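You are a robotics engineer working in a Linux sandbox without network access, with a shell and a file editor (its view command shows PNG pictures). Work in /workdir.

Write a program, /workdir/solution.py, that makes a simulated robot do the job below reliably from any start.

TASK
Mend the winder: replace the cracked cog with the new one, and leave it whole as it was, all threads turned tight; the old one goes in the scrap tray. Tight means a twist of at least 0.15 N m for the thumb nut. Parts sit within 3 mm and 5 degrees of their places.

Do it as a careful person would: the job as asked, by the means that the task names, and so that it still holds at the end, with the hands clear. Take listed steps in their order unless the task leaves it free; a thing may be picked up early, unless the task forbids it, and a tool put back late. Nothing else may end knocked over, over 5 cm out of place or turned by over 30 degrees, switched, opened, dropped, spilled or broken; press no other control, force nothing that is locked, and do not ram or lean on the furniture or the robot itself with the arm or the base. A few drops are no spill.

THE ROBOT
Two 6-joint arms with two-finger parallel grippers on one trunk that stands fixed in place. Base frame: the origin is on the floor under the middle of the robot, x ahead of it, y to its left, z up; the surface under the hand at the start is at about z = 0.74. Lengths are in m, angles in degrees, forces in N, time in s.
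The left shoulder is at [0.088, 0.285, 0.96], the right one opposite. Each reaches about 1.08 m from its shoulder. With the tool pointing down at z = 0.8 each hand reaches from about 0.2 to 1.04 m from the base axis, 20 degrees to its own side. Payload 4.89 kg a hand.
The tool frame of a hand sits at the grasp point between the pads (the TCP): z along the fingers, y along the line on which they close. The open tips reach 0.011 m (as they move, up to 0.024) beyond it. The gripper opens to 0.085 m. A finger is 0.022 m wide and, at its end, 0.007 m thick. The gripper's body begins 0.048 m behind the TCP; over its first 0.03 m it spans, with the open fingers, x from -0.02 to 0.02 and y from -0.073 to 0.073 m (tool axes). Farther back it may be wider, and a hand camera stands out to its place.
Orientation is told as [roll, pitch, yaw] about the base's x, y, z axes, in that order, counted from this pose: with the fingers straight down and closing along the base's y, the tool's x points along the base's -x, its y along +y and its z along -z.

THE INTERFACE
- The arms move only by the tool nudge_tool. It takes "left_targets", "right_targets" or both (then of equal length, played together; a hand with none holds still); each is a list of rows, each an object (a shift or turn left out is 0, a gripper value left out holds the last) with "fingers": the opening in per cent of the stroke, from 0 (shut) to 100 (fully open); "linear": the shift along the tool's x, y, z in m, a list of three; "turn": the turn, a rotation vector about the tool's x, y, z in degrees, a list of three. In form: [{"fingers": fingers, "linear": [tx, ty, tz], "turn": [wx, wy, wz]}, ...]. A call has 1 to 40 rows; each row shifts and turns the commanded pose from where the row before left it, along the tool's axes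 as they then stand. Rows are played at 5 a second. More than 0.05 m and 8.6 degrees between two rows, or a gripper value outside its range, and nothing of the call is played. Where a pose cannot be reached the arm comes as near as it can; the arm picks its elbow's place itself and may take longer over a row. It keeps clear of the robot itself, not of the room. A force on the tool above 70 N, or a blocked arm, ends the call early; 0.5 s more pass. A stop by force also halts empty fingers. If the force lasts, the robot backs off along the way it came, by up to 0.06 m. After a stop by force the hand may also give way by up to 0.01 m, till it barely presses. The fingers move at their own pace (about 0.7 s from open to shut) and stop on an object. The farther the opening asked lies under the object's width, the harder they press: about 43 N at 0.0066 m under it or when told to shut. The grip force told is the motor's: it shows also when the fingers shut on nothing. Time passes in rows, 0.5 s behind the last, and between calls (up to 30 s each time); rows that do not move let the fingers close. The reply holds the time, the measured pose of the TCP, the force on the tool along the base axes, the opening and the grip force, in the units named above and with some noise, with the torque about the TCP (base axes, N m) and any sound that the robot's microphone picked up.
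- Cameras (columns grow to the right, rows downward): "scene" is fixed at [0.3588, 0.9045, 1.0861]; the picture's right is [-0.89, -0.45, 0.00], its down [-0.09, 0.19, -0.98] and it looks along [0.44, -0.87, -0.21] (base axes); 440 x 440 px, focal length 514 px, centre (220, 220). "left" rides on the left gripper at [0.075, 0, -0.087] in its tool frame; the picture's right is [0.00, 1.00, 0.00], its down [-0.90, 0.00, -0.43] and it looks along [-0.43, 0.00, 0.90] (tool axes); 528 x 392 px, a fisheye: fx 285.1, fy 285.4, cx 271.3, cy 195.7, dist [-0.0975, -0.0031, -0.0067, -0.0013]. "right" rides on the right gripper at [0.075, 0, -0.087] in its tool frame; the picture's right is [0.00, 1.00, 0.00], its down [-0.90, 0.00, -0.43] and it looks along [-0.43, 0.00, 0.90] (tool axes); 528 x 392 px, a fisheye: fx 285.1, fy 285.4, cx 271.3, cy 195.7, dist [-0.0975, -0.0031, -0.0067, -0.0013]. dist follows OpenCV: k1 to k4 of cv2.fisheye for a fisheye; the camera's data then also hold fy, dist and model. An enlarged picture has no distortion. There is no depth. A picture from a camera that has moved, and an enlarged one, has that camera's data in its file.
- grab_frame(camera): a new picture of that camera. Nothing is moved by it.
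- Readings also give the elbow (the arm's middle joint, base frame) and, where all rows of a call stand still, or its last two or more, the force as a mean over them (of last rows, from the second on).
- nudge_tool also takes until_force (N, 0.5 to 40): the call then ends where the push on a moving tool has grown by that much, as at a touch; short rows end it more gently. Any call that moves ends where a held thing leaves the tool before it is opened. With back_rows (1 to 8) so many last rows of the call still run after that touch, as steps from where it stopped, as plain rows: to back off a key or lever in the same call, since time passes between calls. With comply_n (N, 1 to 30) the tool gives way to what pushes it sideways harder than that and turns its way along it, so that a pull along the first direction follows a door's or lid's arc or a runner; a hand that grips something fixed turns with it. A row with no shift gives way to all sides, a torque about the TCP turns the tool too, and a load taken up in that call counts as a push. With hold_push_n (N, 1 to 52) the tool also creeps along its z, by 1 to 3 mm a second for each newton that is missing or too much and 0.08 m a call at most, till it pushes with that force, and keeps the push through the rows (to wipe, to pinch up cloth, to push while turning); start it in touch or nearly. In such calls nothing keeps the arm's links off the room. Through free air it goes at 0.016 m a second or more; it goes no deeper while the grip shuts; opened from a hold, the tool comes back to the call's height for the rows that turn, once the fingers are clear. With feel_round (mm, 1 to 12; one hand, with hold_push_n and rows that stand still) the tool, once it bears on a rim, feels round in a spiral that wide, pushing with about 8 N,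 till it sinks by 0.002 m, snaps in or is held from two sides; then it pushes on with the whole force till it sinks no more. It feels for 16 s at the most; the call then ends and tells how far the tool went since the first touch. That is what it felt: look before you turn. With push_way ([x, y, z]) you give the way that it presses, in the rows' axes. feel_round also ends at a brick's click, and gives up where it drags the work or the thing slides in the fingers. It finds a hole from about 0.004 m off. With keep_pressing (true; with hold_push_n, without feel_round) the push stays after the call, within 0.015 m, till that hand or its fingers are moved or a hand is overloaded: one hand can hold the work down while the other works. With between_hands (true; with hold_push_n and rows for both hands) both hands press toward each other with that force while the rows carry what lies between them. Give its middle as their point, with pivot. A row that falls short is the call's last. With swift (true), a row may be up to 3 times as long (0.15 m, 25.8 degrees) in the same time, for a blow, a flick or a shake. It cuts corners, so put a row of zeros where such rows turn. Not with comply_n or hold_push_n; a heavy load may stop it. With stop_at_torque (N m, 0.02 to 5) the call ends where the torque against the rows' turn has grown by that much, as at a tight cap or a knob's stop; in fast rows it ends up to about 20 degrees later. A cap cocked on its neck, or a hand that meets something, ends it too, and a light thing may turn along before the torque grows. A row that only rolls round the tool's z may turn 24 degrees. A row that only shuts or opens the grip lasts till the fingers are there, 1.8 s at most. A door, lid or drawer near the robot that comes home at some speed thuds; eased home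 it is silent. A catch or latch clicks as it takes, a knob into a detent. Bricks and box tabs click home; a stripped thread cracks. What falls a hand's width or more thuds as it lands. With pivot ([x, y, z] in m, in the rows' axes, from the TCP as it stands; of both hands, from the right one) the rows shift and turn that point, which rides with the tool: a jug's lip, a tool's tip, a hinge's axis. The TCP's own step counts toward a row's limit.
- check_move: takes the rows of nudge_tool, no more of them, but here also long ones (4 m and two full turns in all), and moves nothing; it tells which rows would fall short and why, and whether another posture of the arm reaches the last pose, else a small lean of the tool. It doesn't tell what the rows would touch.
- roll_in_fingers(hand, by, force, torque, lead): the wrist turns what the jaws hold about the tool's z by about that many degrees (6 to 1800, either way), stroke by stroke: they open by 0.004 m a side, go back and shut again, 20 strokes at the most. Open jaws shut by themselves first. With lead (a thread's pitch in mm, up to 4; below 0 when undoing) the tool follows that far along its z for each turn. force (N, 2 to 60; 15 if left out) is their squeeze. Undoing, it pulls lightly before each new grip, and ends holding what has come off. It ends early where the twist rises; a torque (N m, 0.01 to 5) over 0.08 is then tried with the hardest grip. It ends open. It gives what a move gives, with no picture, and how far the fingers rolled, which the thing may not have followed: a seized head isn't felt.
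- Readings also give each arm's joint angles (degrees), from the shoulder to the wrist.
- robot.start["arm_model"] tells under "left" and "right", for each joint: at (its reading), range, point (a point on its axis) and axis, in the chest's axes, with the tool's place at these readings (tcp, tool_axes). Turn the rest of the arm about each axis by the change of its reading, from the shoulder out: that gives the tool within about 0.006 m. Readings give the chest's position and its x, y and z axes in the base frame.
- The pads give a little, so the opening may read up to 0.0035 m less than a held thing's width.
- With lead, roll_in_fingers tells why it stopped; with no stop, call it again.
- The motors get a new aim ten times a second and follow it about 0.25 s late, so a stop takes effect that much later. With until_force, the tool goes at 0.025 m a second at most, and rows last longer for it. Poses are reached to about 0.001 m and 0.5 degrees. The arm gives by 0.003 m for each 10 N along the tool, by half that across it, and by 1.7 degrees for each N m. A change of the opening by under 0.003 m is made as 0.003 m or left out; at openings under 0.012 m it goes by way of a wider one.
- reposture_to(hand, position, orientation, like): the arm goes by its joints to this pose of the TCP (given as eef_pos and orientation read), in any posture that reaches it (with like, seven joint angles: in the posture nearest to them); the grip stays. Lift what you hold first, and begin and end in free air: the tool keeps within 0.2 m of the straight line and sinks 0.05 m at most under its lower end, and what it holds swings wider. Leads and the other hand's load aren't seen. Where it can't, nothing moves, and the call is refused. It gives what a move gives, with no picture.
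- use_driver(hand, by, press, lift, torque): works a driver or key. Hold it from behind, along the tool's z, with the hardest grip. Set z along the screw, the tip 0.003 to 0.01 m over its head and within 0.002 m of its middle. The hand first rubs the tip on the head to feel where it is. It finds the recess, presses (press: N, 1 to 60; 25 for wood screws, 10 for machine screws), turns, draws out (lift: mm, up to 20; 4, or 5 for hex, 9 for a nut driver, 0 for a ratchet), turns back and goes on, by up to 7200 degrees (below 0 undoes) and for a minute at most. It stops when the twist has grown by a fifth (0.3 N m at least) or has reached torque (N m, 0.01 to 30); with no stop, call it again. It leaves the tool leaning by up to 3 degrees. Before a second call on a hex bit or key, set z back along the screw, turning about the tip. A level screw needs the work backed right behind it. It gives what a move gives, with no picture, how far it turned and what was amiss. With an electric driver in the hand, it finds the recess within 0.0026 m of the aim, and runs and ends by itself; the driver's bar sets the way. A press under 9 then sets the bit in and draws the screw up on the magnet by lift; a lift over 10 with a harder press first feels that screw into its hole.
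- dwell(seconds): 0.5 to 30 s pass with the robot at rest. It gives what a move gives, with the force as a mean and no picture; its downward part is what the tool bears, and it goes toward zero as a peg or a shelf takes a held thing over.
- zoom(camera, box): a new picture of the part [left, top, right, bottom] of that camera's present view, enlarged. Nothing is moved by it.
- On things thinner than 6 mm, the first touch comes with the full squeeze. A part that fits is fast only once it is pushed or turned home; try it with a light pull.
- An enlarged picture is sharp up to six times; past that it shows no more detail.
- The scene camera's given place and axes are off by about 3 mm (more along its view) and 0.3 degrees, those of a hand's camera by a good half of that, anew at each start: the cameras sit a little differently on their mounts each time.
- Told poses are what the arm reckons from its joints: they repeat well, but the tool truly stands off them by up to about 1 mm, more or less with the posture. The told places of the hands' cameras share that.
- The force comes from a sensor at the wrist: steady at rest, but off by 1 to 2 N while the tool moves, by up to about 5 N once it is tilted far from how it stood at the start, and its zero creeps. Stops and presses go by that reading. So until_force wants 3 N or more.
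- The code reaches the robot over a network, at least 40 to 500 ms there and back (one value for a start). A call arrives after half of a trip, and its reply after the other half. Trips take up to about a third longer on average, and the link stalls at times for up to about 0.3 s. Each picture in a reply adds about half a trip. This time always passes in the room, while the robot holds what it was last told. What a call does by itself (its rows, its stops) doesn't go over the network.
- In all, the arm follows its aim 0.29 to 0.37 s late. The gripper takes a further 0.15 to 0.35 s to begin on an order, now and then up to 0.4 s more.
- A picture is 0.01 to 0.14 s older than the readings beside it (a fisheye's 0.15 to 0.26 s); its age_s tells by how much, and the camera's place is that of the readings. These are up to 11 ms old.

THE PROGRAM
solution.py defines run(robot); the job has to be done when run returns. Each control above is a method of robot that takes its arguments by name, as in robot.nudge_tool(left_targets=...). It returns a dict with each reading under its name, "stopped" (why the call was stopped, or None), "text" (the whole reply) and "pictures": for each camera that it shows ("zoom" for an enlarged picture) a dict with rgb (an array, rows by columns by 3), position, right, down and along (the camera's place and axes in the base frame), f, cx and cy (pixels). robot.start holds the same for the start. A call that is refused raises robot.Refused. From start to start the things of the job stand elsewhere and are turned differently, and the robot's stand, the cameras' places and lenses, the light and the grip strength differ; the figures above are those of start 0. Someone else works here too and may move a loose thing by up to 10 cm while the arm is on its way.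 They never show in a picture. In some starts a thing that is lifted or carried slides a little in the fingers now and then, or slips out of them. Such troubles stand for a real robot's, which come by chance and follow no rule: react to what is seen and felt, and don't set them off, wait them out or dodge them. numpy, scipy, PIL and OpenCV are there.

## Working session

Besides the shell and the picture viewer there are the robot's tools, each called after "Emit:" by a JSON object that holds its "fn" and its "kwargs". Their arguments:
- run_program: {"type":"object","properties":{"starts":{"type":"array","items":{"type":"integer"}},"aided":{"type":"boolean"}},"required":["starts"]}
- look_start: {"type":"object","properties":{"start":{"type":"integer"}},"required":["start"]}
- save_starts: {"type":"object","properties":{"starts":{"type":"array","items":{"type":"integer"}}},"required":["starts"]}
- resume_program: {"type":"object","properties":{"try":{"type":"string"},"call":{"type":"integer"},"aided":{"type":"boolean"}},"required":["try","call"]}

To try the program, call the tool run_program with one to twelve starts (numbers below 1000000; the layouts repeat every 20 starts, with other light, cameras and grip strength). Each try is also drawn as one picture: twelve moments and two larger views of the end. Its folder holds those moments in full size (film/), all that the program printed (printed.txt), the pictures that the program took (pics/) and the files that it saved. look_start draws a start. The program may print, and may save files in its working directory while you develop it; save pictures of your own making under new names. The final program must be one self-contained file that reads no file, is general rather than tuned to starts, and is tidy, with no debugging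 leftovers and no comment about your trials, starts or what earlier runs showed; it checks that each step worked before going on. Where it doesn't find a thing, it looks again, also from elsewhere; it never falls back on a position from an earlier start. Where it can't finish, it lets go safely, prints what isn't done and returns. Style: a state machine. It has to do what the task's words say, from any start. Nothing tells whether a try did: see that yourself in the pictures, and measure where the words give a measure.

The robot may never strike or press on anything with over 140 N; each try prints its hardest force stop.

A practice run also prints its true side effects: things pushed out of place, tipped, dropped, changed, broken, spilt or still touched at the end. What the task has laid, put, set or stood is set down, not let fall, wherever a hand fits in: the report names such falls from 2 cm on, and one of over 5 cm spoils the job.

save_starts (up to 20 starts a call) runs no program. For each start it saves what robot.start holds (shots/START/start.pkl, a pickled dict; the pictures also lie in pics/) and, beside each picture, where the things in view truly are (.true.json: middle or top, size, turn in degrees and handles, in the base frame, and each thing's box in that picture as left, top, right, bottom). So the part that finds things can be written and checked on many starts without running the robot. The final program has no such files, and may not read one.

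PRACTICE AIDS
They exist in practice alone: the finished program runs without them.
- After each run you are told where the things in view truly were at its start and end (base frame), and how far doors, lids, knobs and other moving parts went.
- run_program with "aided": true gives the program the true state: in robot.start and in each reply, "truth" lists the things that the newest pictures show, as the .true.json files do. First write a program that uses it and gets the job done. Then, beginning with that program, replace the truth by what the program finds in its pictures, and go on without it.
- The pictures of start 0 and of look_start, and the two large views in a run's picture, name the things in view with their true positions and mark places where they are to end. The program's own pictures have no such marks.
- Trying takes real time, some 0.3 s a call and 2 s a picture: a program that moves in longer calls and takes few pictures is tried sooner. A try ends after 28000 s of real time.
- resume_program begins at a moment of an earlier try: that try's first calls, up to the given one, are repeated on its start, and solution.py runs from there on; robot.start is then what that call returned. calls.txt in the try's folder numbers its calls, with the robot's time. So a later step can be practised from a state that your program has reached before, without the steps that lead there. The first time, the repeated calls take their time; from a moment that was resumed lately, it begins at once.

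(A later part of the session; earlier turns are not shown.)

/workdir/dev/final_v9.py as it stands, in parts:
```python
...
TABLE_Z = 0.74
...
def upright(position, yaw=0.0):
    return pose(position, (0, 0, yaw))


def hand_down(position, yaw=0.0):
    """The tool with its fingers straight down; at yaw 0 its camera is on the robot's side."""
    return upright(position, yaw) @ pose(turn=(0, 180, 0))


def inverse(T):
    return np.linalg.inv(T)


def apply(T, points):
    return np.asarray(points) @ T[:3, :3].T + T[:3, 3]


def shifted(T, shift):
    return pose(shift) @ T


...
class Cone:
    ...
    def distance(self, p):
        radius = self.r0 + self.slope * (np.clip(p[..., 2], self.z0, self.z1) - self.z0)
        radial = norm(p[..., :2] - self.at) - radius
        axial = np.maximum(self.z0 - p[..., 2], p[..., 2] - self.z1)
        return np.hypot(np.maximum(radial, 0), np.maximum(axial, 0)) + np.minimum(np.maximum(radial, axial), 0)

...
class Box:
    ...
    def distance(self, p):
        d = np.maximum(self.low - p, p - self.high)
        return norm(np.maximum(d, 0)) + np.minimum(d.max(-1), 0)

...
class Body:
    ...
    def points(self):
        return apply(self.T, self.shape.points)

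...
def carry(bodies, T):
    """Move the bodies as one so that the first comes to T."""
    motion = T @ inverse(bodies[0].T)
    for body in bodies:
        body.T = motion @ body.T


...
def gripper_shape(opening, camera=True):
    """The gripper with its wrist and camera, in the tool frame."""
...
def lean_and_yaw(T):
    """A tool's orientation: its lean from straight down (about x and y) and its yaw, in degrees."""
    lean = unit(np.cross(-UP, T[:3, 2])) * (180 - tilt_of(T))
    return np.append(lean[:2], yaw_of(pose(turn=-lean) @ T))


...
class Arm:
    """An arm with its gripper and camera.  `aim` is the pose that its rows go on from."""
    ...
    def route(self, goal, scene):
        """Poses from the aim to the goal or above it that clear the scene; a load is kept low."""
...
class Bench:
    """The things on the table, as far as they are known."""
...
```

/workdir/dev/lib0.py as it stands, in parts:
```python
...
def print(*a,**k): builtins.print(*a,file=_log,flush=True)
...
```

Emit:
{"fn": "resume_program", "kwargs": {"try": "038_start92", "call": 111, "aided": true}}

```text
start 92: the program ran to its end; ended at 272 s after 2 calls; force stops 0; side effects: yw nut0 is still touched; picture: runs/040_start92/film.png
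truly, at the start (base frame, m): large gear middle [0.75, 0.14, 0.785], turned -90.0 degrees; cog middle [0.641, -0.177, 0.761], turned -18.0 degrees; gear cover middle [0.75, 0.11, 0.78], turned -90.0 degrees; yarn core middle [0.75, 0.062, 0.841], turned -90.0 degrees; thumb nut middle [0.75, 0.217, 0.79], turned -90.0 degrees; thumb nut middle [0.75, 0.004, 0.79], turned -90.0 degrees; crank middle [0.75, 0.157, 0.819], turned -90.0 degrees; cracked cog middle [0.75, 0.062, 0.785], turned -90.0 degrees; scrap top [0.747, -0.18, 0.744], turned 1.0 degrees; scrap tray middle [0.747, -0.18, 0.752], turned 1.0 degrees; winder base middle [0.753, 0.093, 0.811], turned -90.0 degrees
truly, at the end (base frame, m): large gear middle [0.75, 0.14, 0.785], turned -90.0 degrees; cog middle [0.641, -0.177, 0.761], turned -18.0 degrees; gear cover middle [0.75, 0.11, 0.78], turned -90.0 degrees; yarn core middle [0.614, 0.05, 0.787], turned -90.0 degrees; thumb nut middle [0.631, 0.247, 0.758], turned 88.0 degrees; thumb nut middle [0.75, 0.004, 0.79], turned -90.0 degrees; crank middle [0.63, 0.158, 0.764], turned -90.0 degrees; cracked cog middle [0.75, 0.062, 0.785], turned -90.0 degrees; scrap top [0.747, -0.18, 0.744], turned 1.0 degrees; winder base middle [0.753, 0.093, 0.811], turned -90.0 degrees; leaflet middle [0.963, 0.113, 0.873], turned -82.0 degrees; scrap tray middle [0.747, -0.18, 0.752], turned 1.0 degrees
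z': [0.785, 0.794]}
scene {'name': 'crank', 'centre': [0.63, 0.158, 0.764], 'size': [0.061, 0.026, 0.048], 'yaw': -90.0, 'tilt': 0, 'foot_top_z': [0.74, 0.788]}
scene {'name': 'cracked cog', 'centre': [0.75, 0.062, 0.785], 'size': [0.035, 0.035, 0.042], 'yaw': -90.0, 'tilt': 0, 'foot_top_z': [0.764, 0.806]}
scene {'name': 'scrap', 'top': [0.747, -0.18, 0.744], 'size': [0.104, 0.104], 'yaw': 1.0}
scene {'name': 'winder base', 'centre': [0.753, 0.093, 0.811], 'size': [0.284, 0.138, 0.142], 'yaw': -90.0, 'tilt': 0, 'foot_top_z': [0.74, 0.882]}
scene {'name': 'leaflet', 'centre': [0.963, 0.113, 0.873], 'size': [0.42, 0.193, 0.265], 'yaw': -82.0, 'tilt': 0, 'foot_top_z': [0.74, 1.005]}
scene {'name': 'scrap tray', 'centre': [0.747, -0.18, 0.752], 'size': [0.11, 0.11, 0.025], 'yaw': 1.0, 'tilt': 0, 'foot_top_z': [0.74, 0.765]}
left {'name': 'large gear', 'centre': [0.75, 0.14, 0.785], 'size': [0.119, 0.119, 0.042], 'yaw': -90.0, 'tilt': 0, 'foot_top_z': [0.764, 0.806]}
left {'name': 'cog', 'centre': [0.641, -0.177, 0.761], 'size': [0.035, 0.035, 0.042], 'yaw': -18.0, 'tilt': 0, 'foot_top_z': [0.74, 0.782]}
left {'name': 'gear cover', 'centre': [0.75, 0.11, 0.78], 'size': [0.243, 0.048, 0.009], 'yaw': -90.0, 'tilt': 0, 'foot_top_z': [0.776, 0.785]}
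left {'name': 'yarn core', 'centre': [0.614, 0.05, 0.787], 'size': [0.052, 0.052, 0.095], 'yaw': -90.0, 'tilt': 0, 'foot_top_z': [0.74, 0.835]}
left {'name': 'thumb nut', 'centre': [0.631, 0.247, 0.758], 'size': [0.025, 0.025, 0.01], 'yaw': 88.0, 'tilt': 0, 'foot_top_z': [0.754, 0.763]}
left {'name': 'thumb nut', 'centre': [0.75, 0.004, 0.79], 'size': [0.025, 0.025, 0.01], 'yaw': -90.0, 'tilt': 0, 'foot_top_z': [0.785, 0.794]}
left {'name': 'crank', 'centre': [0.63, 0.158, 0.764], 'size': [0.061, 0.026, 0.048], 'yaw': -90.0, 'tilt': 0, 'foot_top_z': [0.74, 0.788]}
left {'name': 'cracked cog', 'centre': [0.75, 0.062, 0.785], 'size': [0.035, 0.035, 0.042], 'yaw': -90.0, 'tilt': 0, 'foot_top_z': [0.764, 0.806]}
left {'name': 'scrap', 'top': [0.747, -0.18, 0.744], 'size': [0.104, 0.104], 'yaw': 1.0}
left {'name': 'winder base', 'centre': [0.753, 0.093, 0.811], 'size': [0.284, 0.138, 0.142], 'yaw': -90.0, 'tilt': 0, 'foot_top_z': [0.74, 0.882]}
left {'name': 'leaflet', 'centre': [0.963, 0.113, 0.873], 'size': [0.42, 0.193, 0.265], 'yaw': -82.0, 'tilt': 0, 'foot_top_z': [0.74, 1.005]}
left {'name': 'scrap tray', 'centre': [0.747, -0.18, 0.752], 'size': [0.11, 0.11, 0.025], 'yaw': 1.0, 'tilt': 0, 'foot_top_z': [0.74, 0.765]}
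```

```bash
cd /workdir && cp dev/final_v9.py solution.py
```

```text
(no output)
```

```bash
cd /workdir && cat > /tmp/probe_truth.py <<'E'
def run(robot):
    s = robot.start
    print({k: s[k] for k in ("t", "left_eef_pos", "left_orientation", "left_grip_width") if k in s})
    r = robot.grab_frame(camera="scene")
    print([e for e in r.get("truth", []) if e["name"] == "crank"])
E
cp /tmp/probe_truth.py solution.py; grep -n "def route" -A26 dev/final_v9.py; grep -n "    def move" -A22 dev/final_v9.py
```

```text
1005:    def route(self, goal, scene):
1006-        """Poses from the aim to the goal or above it that clear the scene; a load is kept low."""
1007-        gap = 0.011 if self.held else 0.03
1008-        terrain = Terrain([body for body in scene if body is not self.held], gap + 2 * MM)
1009-        points = gripper_shape(round(float(self.opening), 2) if self.held else 0.06).points
1010-        if self.held:
1011-            points = np.vstack([points, apply(self.in_hand, self.held.shape.points)])
1012-        path = [self.aim] + tool_path(self.aim, goal, gap + 4 * MM, 8)
1013-        line = np.array([T[2, 3] for T in path])
1014-        floor = line + [terrain.depth(apply(T, points)) + gap for T in path]
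1015-        floor[[0, -1]] = np.maximum(floor, line)[[0, -1]]
1016-        steps = np.arange(len(path))
1017-        heights = (floor - 0.025 * np.maximum(abs(steps[:, None] - steps) - 1, 0)).max(1)
1018-        if not self.held:
1019-            heights = np.maximum(heights, line)
1020-        return [shifted(T, (height - z) * UP) for T, height, z in zip(path, heights, line)]
1021-
1022-    def travel(self, goal, scene, opening=None, land=True):
1023-        """Go over the scene to the goal, or without `land` only as far down as is safe for anything."""
1024-        self.move(self.route(goal, scene) + land * [goal], 0.02 if self.held else 0.045, opening)
1025-
1026-    def reaches(self, goal, scene):
1027-        """Whether the arm can put the tool there with its links clear of the scene."""
1028-        links = self.chain.links(goal)
1029-        return links is not None and links[:, 2].min() > TABLE_Z + 0.08 and all(
1030-            body.distance(links).min() > 0.07 for body in scene if body is not self.held)
1031-
929:    def move(self, path, step=0.02, opening=None):
930-        """Move through free air and rest long enough for a picture to show the new place."""
931-        rows = self.rows(path, step) + [{}] * 3
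932-        if opening is not None:
933-            rows[0]["fingers"] = self.per_cent(opening)
934-        if not self.play(rows):
935-            raise Trouble(f"the {self.side} arm was stopped on its way")
936-        self.aim = blend(self.aim, self.tool, 0.5)
937-
938-    def settle(self, goal):
939-        """Move to a pose nearby and take out what the arm is off."""
940-        for _ in range(4):
941-            self.move([goal], step=0.01)
942-            if norm(self.tool[:3, 3] - goal[:3, 3]) < 0.5 * MM:
943-                break
944-
945-    def probe(self, goal, force, step=2 * MM):
946-        """Move to the goal unless the tool meets this force; tells whether it got there."""
947-        return self.play(self.rows([goal], step, 2.0), until_force=force)
948-
949-    def along(self, distance):
950-        """The aim, shifted in the direction in which the fingers point."""
951-        return self.aim @ pose(distance * UP)
```

Emit:
{"fn": "resume_program", "kwargs": {"try": "038_start92", "call": 117, "aided": true}}

```text
start 92: the program ran to its end; ended at 280 s after 1 calls; force stops 0; side effects: none; picture: runs/041_start92/film.png
truly, at the start (base frame, m): large gear middle [0.75, 0.14, 0.785], turned -90.0 degrees; cog middle [0.641, -0.177, 0.761], turned -18.0 degrees; gear cover middle [0.75, 0.11, 0.78], turned -90.0 degrees; yarn core middle [0.75, 0.062, 0.841], turned -90.0 degrees; thumb nut middle [0.75, 0.217, 0.79], turned -90.0 degrees; thumb nut middle [0.75, 0.004, 0.79], turned -90.0 degrees; crank middle [0.75, 0.157, 0.819], turned -90.0 degrees; cracked cog middle [0.75, 0.062, 0.785], turned -90.0 degrees; scrap top [0.747, -0.18, 0.744], turned 1.0 degrees; scrap tray middle [0.747, -0.18, 0.752],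 turned 1.0 degrees; winder base middle [0.753, 0.093, 0.811], turned -90.0 degrees
truly, at the end (base frame, m): large gear middle [0.75, 0.14, 0.785], turned -90.0 degrees; cog middle [0.641, -0.177, 0.761], turned -18.0 degrees; gear cover middle [0.75, 0.11, 0.78], turned -90.0 degrees; yarn core middle [0.614, 0.05, 0.787], turned -90.0 degrees; thumb nut middle [0.631, 0.246, 0.745], turned 88.0 degrees; thumb nut middle [0.75, 0.004, 0.79], turned -90.0 degrees; crank middle [0.63, 0.158, 0.764], turned -90.0 degrees; cracked cog middle [0.75, 0.062, 0.785], turned -90.0 degrees; scrap top [0.747, -0.18, 0.744], turned 1.0 degrees; winder base middle [0.753, 0.093, 0.811], turned -90.0 degrees; leaflet middle [0.963, 0.113, 0.873], turned -82.0 degrees; scrap tray middle [0.747, -0.18, 0.752], turned 1.0 degrees
{'t': 279.5, 'left_eef_pos': [0.6312, 0.2447, 0.7899], 'left_orientation': [0.1, 0.0, 89.8], 'left_grip_width': 0.0439}
[{'name': 'crank', 'centre': [0.63, 0.158, 0.764], 'size': [0.061, 0.026, 0.048], 'yaw': -90.0, 'tilt': 0, 'foot_top_z': [0.74, 0.788]}]
```

Emit:
{"fn": "resume_program", "kwargs": {"try": "038_start92", "call": 118, "aided": true}}

```text
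start 92: the program ran to its end; ended at 286 s after 1 calls; force stops 0; side effects: none; picture: runs/042_start92/film.png
truly, at the start (base frame, m): large gear middle [0.75, 0.14, 0.785], turned -90.0 degrees; cog middle [0.641, -0.177, 0.761], turned -18.0 degrees; gear cover middle [0.75, 0.11, 0.78], turned -90.0 degrees; yarn core middle [0.75, 0.062, 0.841], turned -90.0 degrees; thumb nut middle [0.75, 0.217, 0.79], turned -90.0 degrees; thumb nut middle [0.75, 0.004, 0.79], turned -90.0 degrees; crank middle [0.75, 0.157, 0.819], turned -90.0 degrees; cracked cog middle [0.75, 0.062, 0.785], turned -90.0 degrees; scrap top [0.747, -0.18, 0.744], turned 1.0 degrees; scrap tray middle [0.747, -0.18, 0.752], turned 1.0 degrees; winder base middle [0.753, 0.093, 0.811], turned -90.0 degrees
truly, at the end (base frame, m): large gear middle [0.75, 0.14, 0.785], turned -90.0 degrees; cog middle [0.641, -0.177, 0.761], turned -18.0 degrees; gear cover middle [0.75, 0.11, 0.78], turned -90.0 degrees; yarn core middle [0.614, 0.05, 0.787], turned -90.0 degrees; thumb nut middle [0.631, 0.246, 0.745], turned 88.0 degrees; thumb nut middle [0.75, 0.004, 0.79], turned -90.0 degrees; crank middle [0.562, 0.207, 0.764], turned -49.0 degrees; cracked cog middle [0.75, 0.062, 0.785], turned -90.0 degrees; scrap top [0.747, -0.18, 0.744], turned 1.0 degrees; winder base middle [0.753, 0.093, 0.811], turned -90.0 degrees; leaflet middle [0.963, 0.113, 0.873], turned -82.0 degrees; scrap tray middle [0.747, -0.18, 0.752], turned 1.0 degrees
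{'t': 286.1, 'left_eef_pos': [0.7496, 0.0038, 0.9604], 'left_orientation': [0.2, 0.0, -90.3], 'left_grip_width': 0.0853}
[{'name': 'crank', 'centre': [0.562, 0.207, 0.764], 'size': [0.061, 0.026, 0.048], 'yaw': -49.0, 'tilt': 0, 'foot_top_z': [0.74, 0.788]}]
```

```bash
cd /workdir && cp dev/final_v9.py solution.py
```

```text
(no output)
```

```bash
cd /workdir && cat > /tmp/clr.py <<'E'
import runpy,numpy as np
G=runpy.run_path('/workdir/dev/final_v9.py'); globals().update(G)
b=Bench(); carry(b.winder,upright((0.75,0.1104,b.base.T[2,3] if b.base.T[2,3]>0.5 else TABLE_Z),0))
cr=b.parts['crank']; print('seat',cr.T.round(3), cr.middle)
cr.T=shifted(cr.T,np.array([0.63,0.158,0.764])-cr.middle); print(cr.points.min(0),cr.points.max(0))
class A: pass
a=A(); a.held=None; a.opening=.044; a.aim=hand_down((0.6312,0.2447,0.7899),90)
path=Arm.route(a,hand_down((0.75,0.004,0.96),-90),[cr,b.base])
for T in path[:9]:
    s=gripper_shape(0.085); print(T[:3,3].round(3),round(lean_and_yaw(T)[2]),'gap mm',round(1e3*s.distance(apply(inverse(T),cr.points)).min()))
E
python3 /tmp/clr.py
cat > solution.py <<'E'
def run(robot):
    def show(tag):
        r = robot.grab_frame(camera="scene")
        print(tag, [(e["centre"], e["yaw"]) for e in r.get("truth", []) if e["name"] == "crank"])
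    r = robot.nudge_tool(left_targets=[{"linear": [0, 0, -0.03]}] * 3 + [{}] * 2)
    print(r["left_eef_pos"])
    show("up 9 cm")
    r = robot.nudge_tool(left_targets=[{"linear": [0.03, -0.015, -0.01]}] * 8 + [{}] * 2)
    print(r["left_eef_pos"], r["left_force"])
    show("across")
E
```

```text
seat [[1.    0.    0.    0.75 ]
 [0.    1.    0.    0.14 ]
 [0.    0.    1.    0.795]
 [0.    0.    0.    1.   ]] [0.75007065 0.1579924  0.8189    ]
[0.61742065 0.12779297 0.7401    ] [0.64257935 0.18820703 0.7879    ]
[0.631 0.245 0.811] 90 gap mm 61
[0.636 0.234 0.812] 82 gap mm 54
[0.642 0.224 0.837] 74 gap mm 61
[0.647 0.213 0.837] 67 gap mm 56
[0.652 0.203 0.837] 59 gap mm 51
[0.657 0.192 0.837] 51 gap mm 46
[0.662 0.182 0.837] 43 gap mm 43
[0.667 0.171 0.842] 35 gap mm 45
[0.673 0.161 0.849] 27 gap mm 52
```

Emit:
{"fn": "resume_program", "kwargs": {"try": "038_start92", "call": 117, "aided": true}}

```text
start 92: the program ran to its end; ended at 285 s after 4 calls; force stops 0; side effects: none; picture: runs/043_start92/film.png
truly, at the start (base frame, m): large gear middle [0.75, 0.14, 0.785], turned -90.0 degrees; cog middle [0.641, -0.177, 0.761], turned -18.0 degrees; gear cover middle [0.75, 0.11, 0.78], turned -90.0 degrees; yarn core middle [0.75, 0.062, 0.841], turned -90.0 degrees; thumb nut middle [0.75, 0.217, 0.79], turned -90.0 degrees; thumb nut middle [0.75, 0.004, 0.79], turned -90.0 degrees; crank middle [0.75, 0.157, 0.819], turned -90.0 degrees; cracked cog middle [0.75, 0.062, 0.785], turned -90.0 degrees; scrap top [0.747, -0.18, 0.744], turned 1.0 degrees; scrap tray middle [0.747, -0.18, 0.752], turned 1.0 degrees; winder base middle [0.753, 0.093, 0.811], turned -90.0 degrees
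truly, at the end (base frame, m): large gear middle [0.75, 0.14, 0.785], turned -90.0 degrees; cog middle [0.641, -0.177, 0.761], turned -18.0 degrees; gear cover middle [0.75, 0.11, 0.78], turned -90.0 degrees; yarn core middle [0.614, 0.05, 0.787], turned -90.0 degrees; thumb nut middle [0.631, 0.246, 0.745], turned 88.0 degrees; thumb nut middle [0.75, 0.004, 0.79], turned -90.0 degrees; crank middle [0.63, 0.158, 0.764], turned -90.0 degrees; cracked cog middle [0.75, 0.062, 0.785], turned -90.0 degrees; scrap top [0.747, -0.18, 0.744], turned 1.0 degrees; winder base middle [0.753, 0.093, 0.811], turned -90.0 degrees; leaflet middle [0.963, 0.113, 0.873], turned -82.0 degrees; scrap tray middle [0.747, -0.18, 0.752], turned 1.0 degrees
[0.6308, 0.2449, 0.8802]
up 9 cm [([0.63, 0.158, 0.764], -90.0)]
[0.7492, 0.0044, 0.9595] [0.5, 0.3, -0.2]
across [([0.63, 0.158, 0.764], -90.0)]
```

```bash
cd /workdir && cp dev/final_v9.py solution.py
```

```text
(no output)
```

```bash
cd /workdir && cp dev/final_v9.py solution.py && cat >> solution.py <<'E'


def run(robot):
    arm = Arm(robot, "left")
    b = Bench()
    carry(b.winder, upright((0.75, 0.1104, TABLE_Z), 0))
    cr = b.parts["crank"]
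    cr.T = shifted(cr.T, np.array([0.63, 0.158, 0.764]) - cr.middle)
    path = arm.route(hand_down((0.75, 0.004, 0.96), -90), [cr, b.base])
    rows = arm.rows(path, 0.045)
    rows[0]["fingers"] = 100
    for k, row in enumerate(rows[:11]):
        r = robot.nudge_tool(left_targets=[row])
        t = robot.grab_frame(camera="scene")
        tool = hand_down(r["left_eef_pos"], r["left_orientation"][2])
        gap = gripper_shape(0.085).distance(apply(inverse(tool), cr.points)).min()
        print(k, r["left_eef_pos"], r["left_force"], round(1e3 * gap),
              [(e["centre"], e["yaw"]) for e in t.get("truth", []) if e["name"] == "crank"])
E
```

```text
(no output)
```

Emit:
{"fn": "resume_program", "kwargs": {"try": "038_start92", "call": 117, "aided": true}}

```text
start 92: the program crashed; ended at 280 s after 0 calls; force stops 0; side effects: none; picture: runs/044_start92/film.png
truly, at the start (base frame, m): large gear middle [0.75, 0.14, 0.785], turned -90.0 degrees; cog middle [0.641, -0.177, 0.761], turned -18.0 degrees; gear cover middle [0.75, 0.11, 0.78], turned -90.0 degrees; yarn core middle [0.75, 0.062, 0.841], turned -90.0 degrees; thumb nut middle [0.75, 0.217, 0.79], turned -90.0 degrees; thumb nut middle [0.75, 0.004, 0.79], turned -90.0 degrees; crank middle [0.75, 0.157, 0.819], turned -90.0 degrees; cracked cog middle [0.75, 0.062, 0.785], turned -90.0 degrees; scrap top [0.747, -0.18, 0.744], turned 1.0 degrees; scrap tray middle [0.747, -0.18, 0.752], turned 1.0 degrees; winder base middle [0.753, 0.093, 0.811], turned -90.0 degrees
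truly, at the end (base frame, m): large gear middle [0.75, 0.14, 0.785], turned -90.0 degrees; cog middle [0.641, -0.177, 0.761], turned -18.0 degrees; gear cover middle [0.75, 0.11, 0.78], turned -90.0 degrees; yarn core middle [0.614, 0.05, 0.787], turned -90.0 degrees; thumb nut middle [0.631, 0.246, 0.745], turned 88.0 degrees; thumb nut middle [0.75, 0.004, 0.79], turned -90.0 degrees; crank middle [0.63, 0.158, 0.764], turned -90.0 degrees; cracked cog middle [0.75, 0.062, 0.785], turned -90.0 degrees; scrap top [0.747, -0.18, 0.744], turned 1.0 degrees; winder base middle [0.753, 0.093, 0.811], turned -90.0 degrees; leaflet middle [0.963, 0.113, 0.873], turned -82.0 degrees; scrap tray middle [0.747, -0.18, 0.752], turned 1.0 degrees
Traceback (most recent call last):
  File "solution.py", line 1907, in run
    arm = Arm(robot, "left")
  File "solution.py", line 891, in __init__
    self.lens = View(robot.start["pictures"][side])
                     ~~~~~~~~~~~~~~~~~~~~~~~^^^^^^
KeyError: 'left'
```

```bash
cd /workdir && cp dev/final_v9.py solution.py
```

```text
(no output)
```

```bash
cd /workdir && sed -n 880,900p dev/final_v9.py; cp dev/final_v9.py solution.py && cat >> solution.py <<'E'


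def run(robot):
    robot.start["pictures"]["left"] = robot.grab_frame(camera="left")["pictures"]["left"]
    arm = Arm(robot, "left")
    b = Bench()
    carry(b.winder, upright((0.75, 0.1104, TABLE_Z), 0))
    cr = b.parts["crank"]
    cr.T = shifted(cr.T, np.array([0.63, 0.158, 0.764]) - cr.middle)
    path = arm.route(hand_down((0.75, 0.004, 0.96), -90), [cr, b.base])
    rows = arm.rows(path, 0.045)
    rows[0]["fingers"] = 100
    for k, row in enumerate(rows[:11]):
        r = robot.nudge_tool(left_targets=[row])
        t = robot.grab_frame(camera="scene")
        tool = hand_down(r["left_eef_pos"], r["left_orientation"][2])
        gap = gripper_shape(0.085).distance(apply(inverse(tool), cr.points)).min()
        print(k, r["left_eef_pos"], r["left_force"], round(1e3 * gap),
              [(e["centre"], e["yaw"]) for e in t.get("truth", []) if e["name"] == "crank"])
E
```

```text
class Arm:
    """An arm with its gripper and camera.  `aim` is the pose that its rows go on from."""

    def __init__(self, robot, side):
        self.robot, self.side = robot, side
        self.read(robot.start)
        self.aim = self.tool
        self.chain = Chain(robot.start, side)
        self.shoulder = self.chain.points[0]
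        self.lens = View(robot.start["pictures"][side])
        self.camera = inverse(self.tool) @ self.lens.told
        self.mount = np.eye(4)
        self.held = self.in_hand = self.grip_width = None

    def read(self, reply):
        keys = "eef_pos", "orientation", "force", "moment", "grip_width"
        position, orientation, self.force, self.moment, self.opening = (reply[f"{self.side}_{key}"] for key in keys)
        self.force, self.moment = np.array(self.force), np.array(self.moment)
        self.tool = pose(position, Rotation.from_euler("xyz", orientation, degrees=True).as_rotvec(degrees=True))
```

Emit:
{"fn": "resume_program", "kwargs": {"try": "038_start92", "call": 117, "aided": true}}

```text
start 92: the program ran to its end; ended at 295 s after 23 calls; force stops 0; side effects: none; picture: runs/045_start92/film.png
truly, at the start (base frame, m): large gear middle [0.75, 0.14, 0.785], turned -90.0 degrees; cog middle [0.641, -0.177, 0.761], turned -18.0 degrees; gear cover middle [0.75, 0.11, 0.78], turned -90.0 degrees; yarn core middle [0.75, 0.062, 0.841], turned -90.0 degrees; thumb nut middle [0.75, 0.217, 0.79], turned -90.0 degrees; thumb nut middle [0.75, 0.004, 0.79], turned -90.0 degrees; crank middle [0.75, 0.157, 0.819], turned -90.0 degrees; cracked cog middle [0.75, 0.062, 0.785], turned -90.0 degrees; scrap top [0.747, -0.18, 0.744], turned 1.0 degrees; scrap tray middle [0.747, -0.18, 0.752], turned 1.0 degrees; winder base middle [0.753, 0.093, 0.811], turned -90.0 degrees
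truly, at the end (base frame, m): large gear middle [0.75, 0.14, 0.785], turned -90.0 degrees; cog middle [0.641, -0.177, 0.761], turned -18.0 degrees; gear cover middle [0.75, 0.11, 0.78], turned -90.0 degrees; yarn core middle [0.614, 0.05, 0.787], turned -90.0 degrees; thumb nut middle [0.631, 0.246, 0.745], turned 88.0 degrees; thumb nut middle [0.75, 0.004, 0.79], turned -90.0 degrees; crank middle [0.562, 0.207, 0.764], turned -49.0 degrees; cracked cog middle [0.75, 0.062, 0.785], turned -90.0 degrees; scrap top [0.747, -0.18, 0.744], turned 1.0 degrees; winder base middle [0.753, 0.093, 0.811], turned -90.0 degrees; leaflet middle [0.963, 0.113, 0.873], turned -82.0 degrees; scrap tray middle [0.747, -0.18, 0.752], turned 1.0 degrees
0 [0.6312, 0.2448, 0.8117] [1.2, 0.2, 0.0] 61 [([0.63, 0.158, 0.764], -90.0)]
1 [0.6367, 0.2345, 0.8118] [0.8, -0.7, 0.6] 54 [([0.63, 0.158, 0.764], -90.0)]
2 [0.6415, 0.224, 0.8371] [0.7, -0.2, -0.1] 61 [([0.63, 0.158, 0.764], -90.0)]
3 [0.6459, 0.2134, 0.8368] [0.0, 0.5, 0.6] 57 [([0.576, 0.197, 0.764], -51.0)]
4 [0.6519, 0.203, 0.8374] [0.6, 0.0, 0.1] 51 [([0.562, 0.207, 0.764], -49.0)]
5 [0.6564, 0.1922, 0.8372] [0.2, 0.2, -0.3] 47 [([0.562, 0.207, 0.764], -49.0)]
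6 [0.6617, 0.182, 0.8374] [0.2, -0.7, 0.0] 43 [([0.562, 0.207, 0.764], -49.0)]
7 [0.6673, 0.1718, 0.8414] [1.2, 0.3, 0.8] 45 [([0.562, 0.207, 0.764], -49.0)]
8 [0.6722, 0.1608, 0.8492] [-0.4, -0.4, 0.0] 52 [([0.562, 0.207, 0.764], -49.0)]
9 [0.6771, 0.1502, 0.8563] [0.5, 0.3, -0.1] 60 [([0.562, 0.207, 0.764], -49.0)]
10 [0.6822, 0.1398, 0.8638] [0.9, -0.6, -0.8] 70 [([0.562, 0.207, 0.764], -49.0)]
```

```bash
cd /workdir && cp dev/final_v9.py solution.py
```

```text
(no output)
```

```bash
cd /workdir && cmp solution.py dev/final_v9.py && cmp solution.py runs/038_start100/solution.py && echo "solution.py is the tested file"; grep -nE "open\(|pickle|truth|imwrite|\.save\(|np\.load|TODO|debug" solution.py; grep -nE "^(import|from) " solution.py; sed -n 1,16p solution.py; grep -h "tightened" runs/03[78]_start*/printed.txt | awk '{print $7}' | sort | uniq -c; grep -c "slipped" runs/03[78]_start*/printed.txt | grep -v ":0"; grep -l "Stopped" runs/03[78]_start*/printed.txt
```

```text
solution.py is the tested file
6:from contextlib import suppress
7:from dataclasses import dataclass
8:from functools import cache
9:from itertools import product
11:import cv2
12:import numpy as np
13:from scipy.spatial.transform import Rotation
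"""Mend the ball winder: take it apart, swap the cracked cog and build it up again.

Parts are found by colour and then measured by fitting their shapes to the edges in the
hand cameras' pictures.  Poses are 4 x 4 matrices in the base frame; shapes are given in mm.
"""
from contextlib import suppress
from dataclasses import dataclass
from functools import cache
from itertools import product

import cv2
import numpy as np
from scipy.spatial.transform import Rotation

MM = 0.001
TABLE_Z = 0.74
      4 0.21
     44 0.24
runs/037_start81/printed.txt:2
runs/037_start89/printed.txt:3
```

View /workdir/runs/038_start100/film.png

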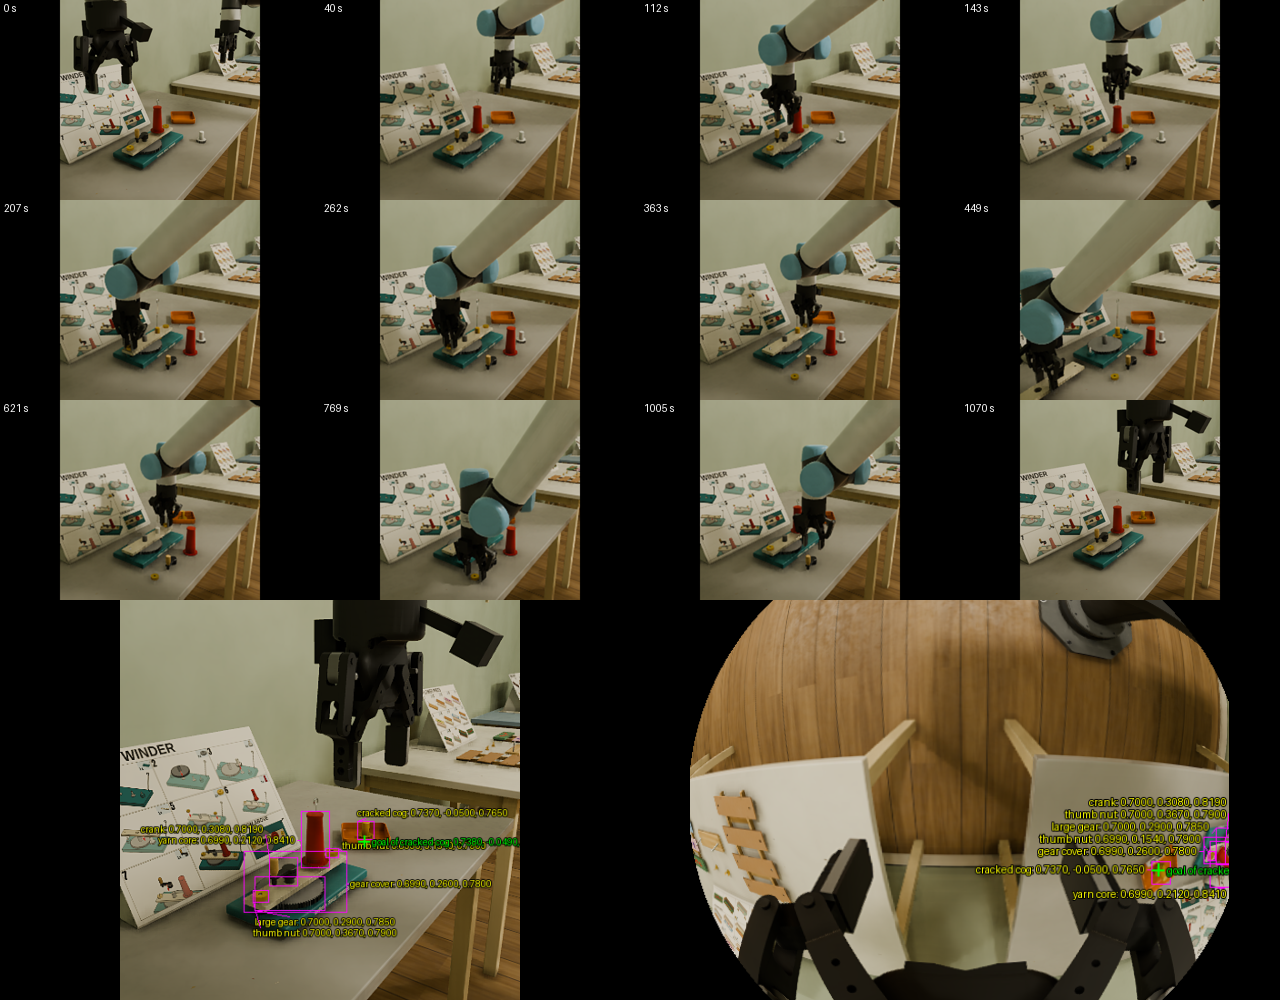

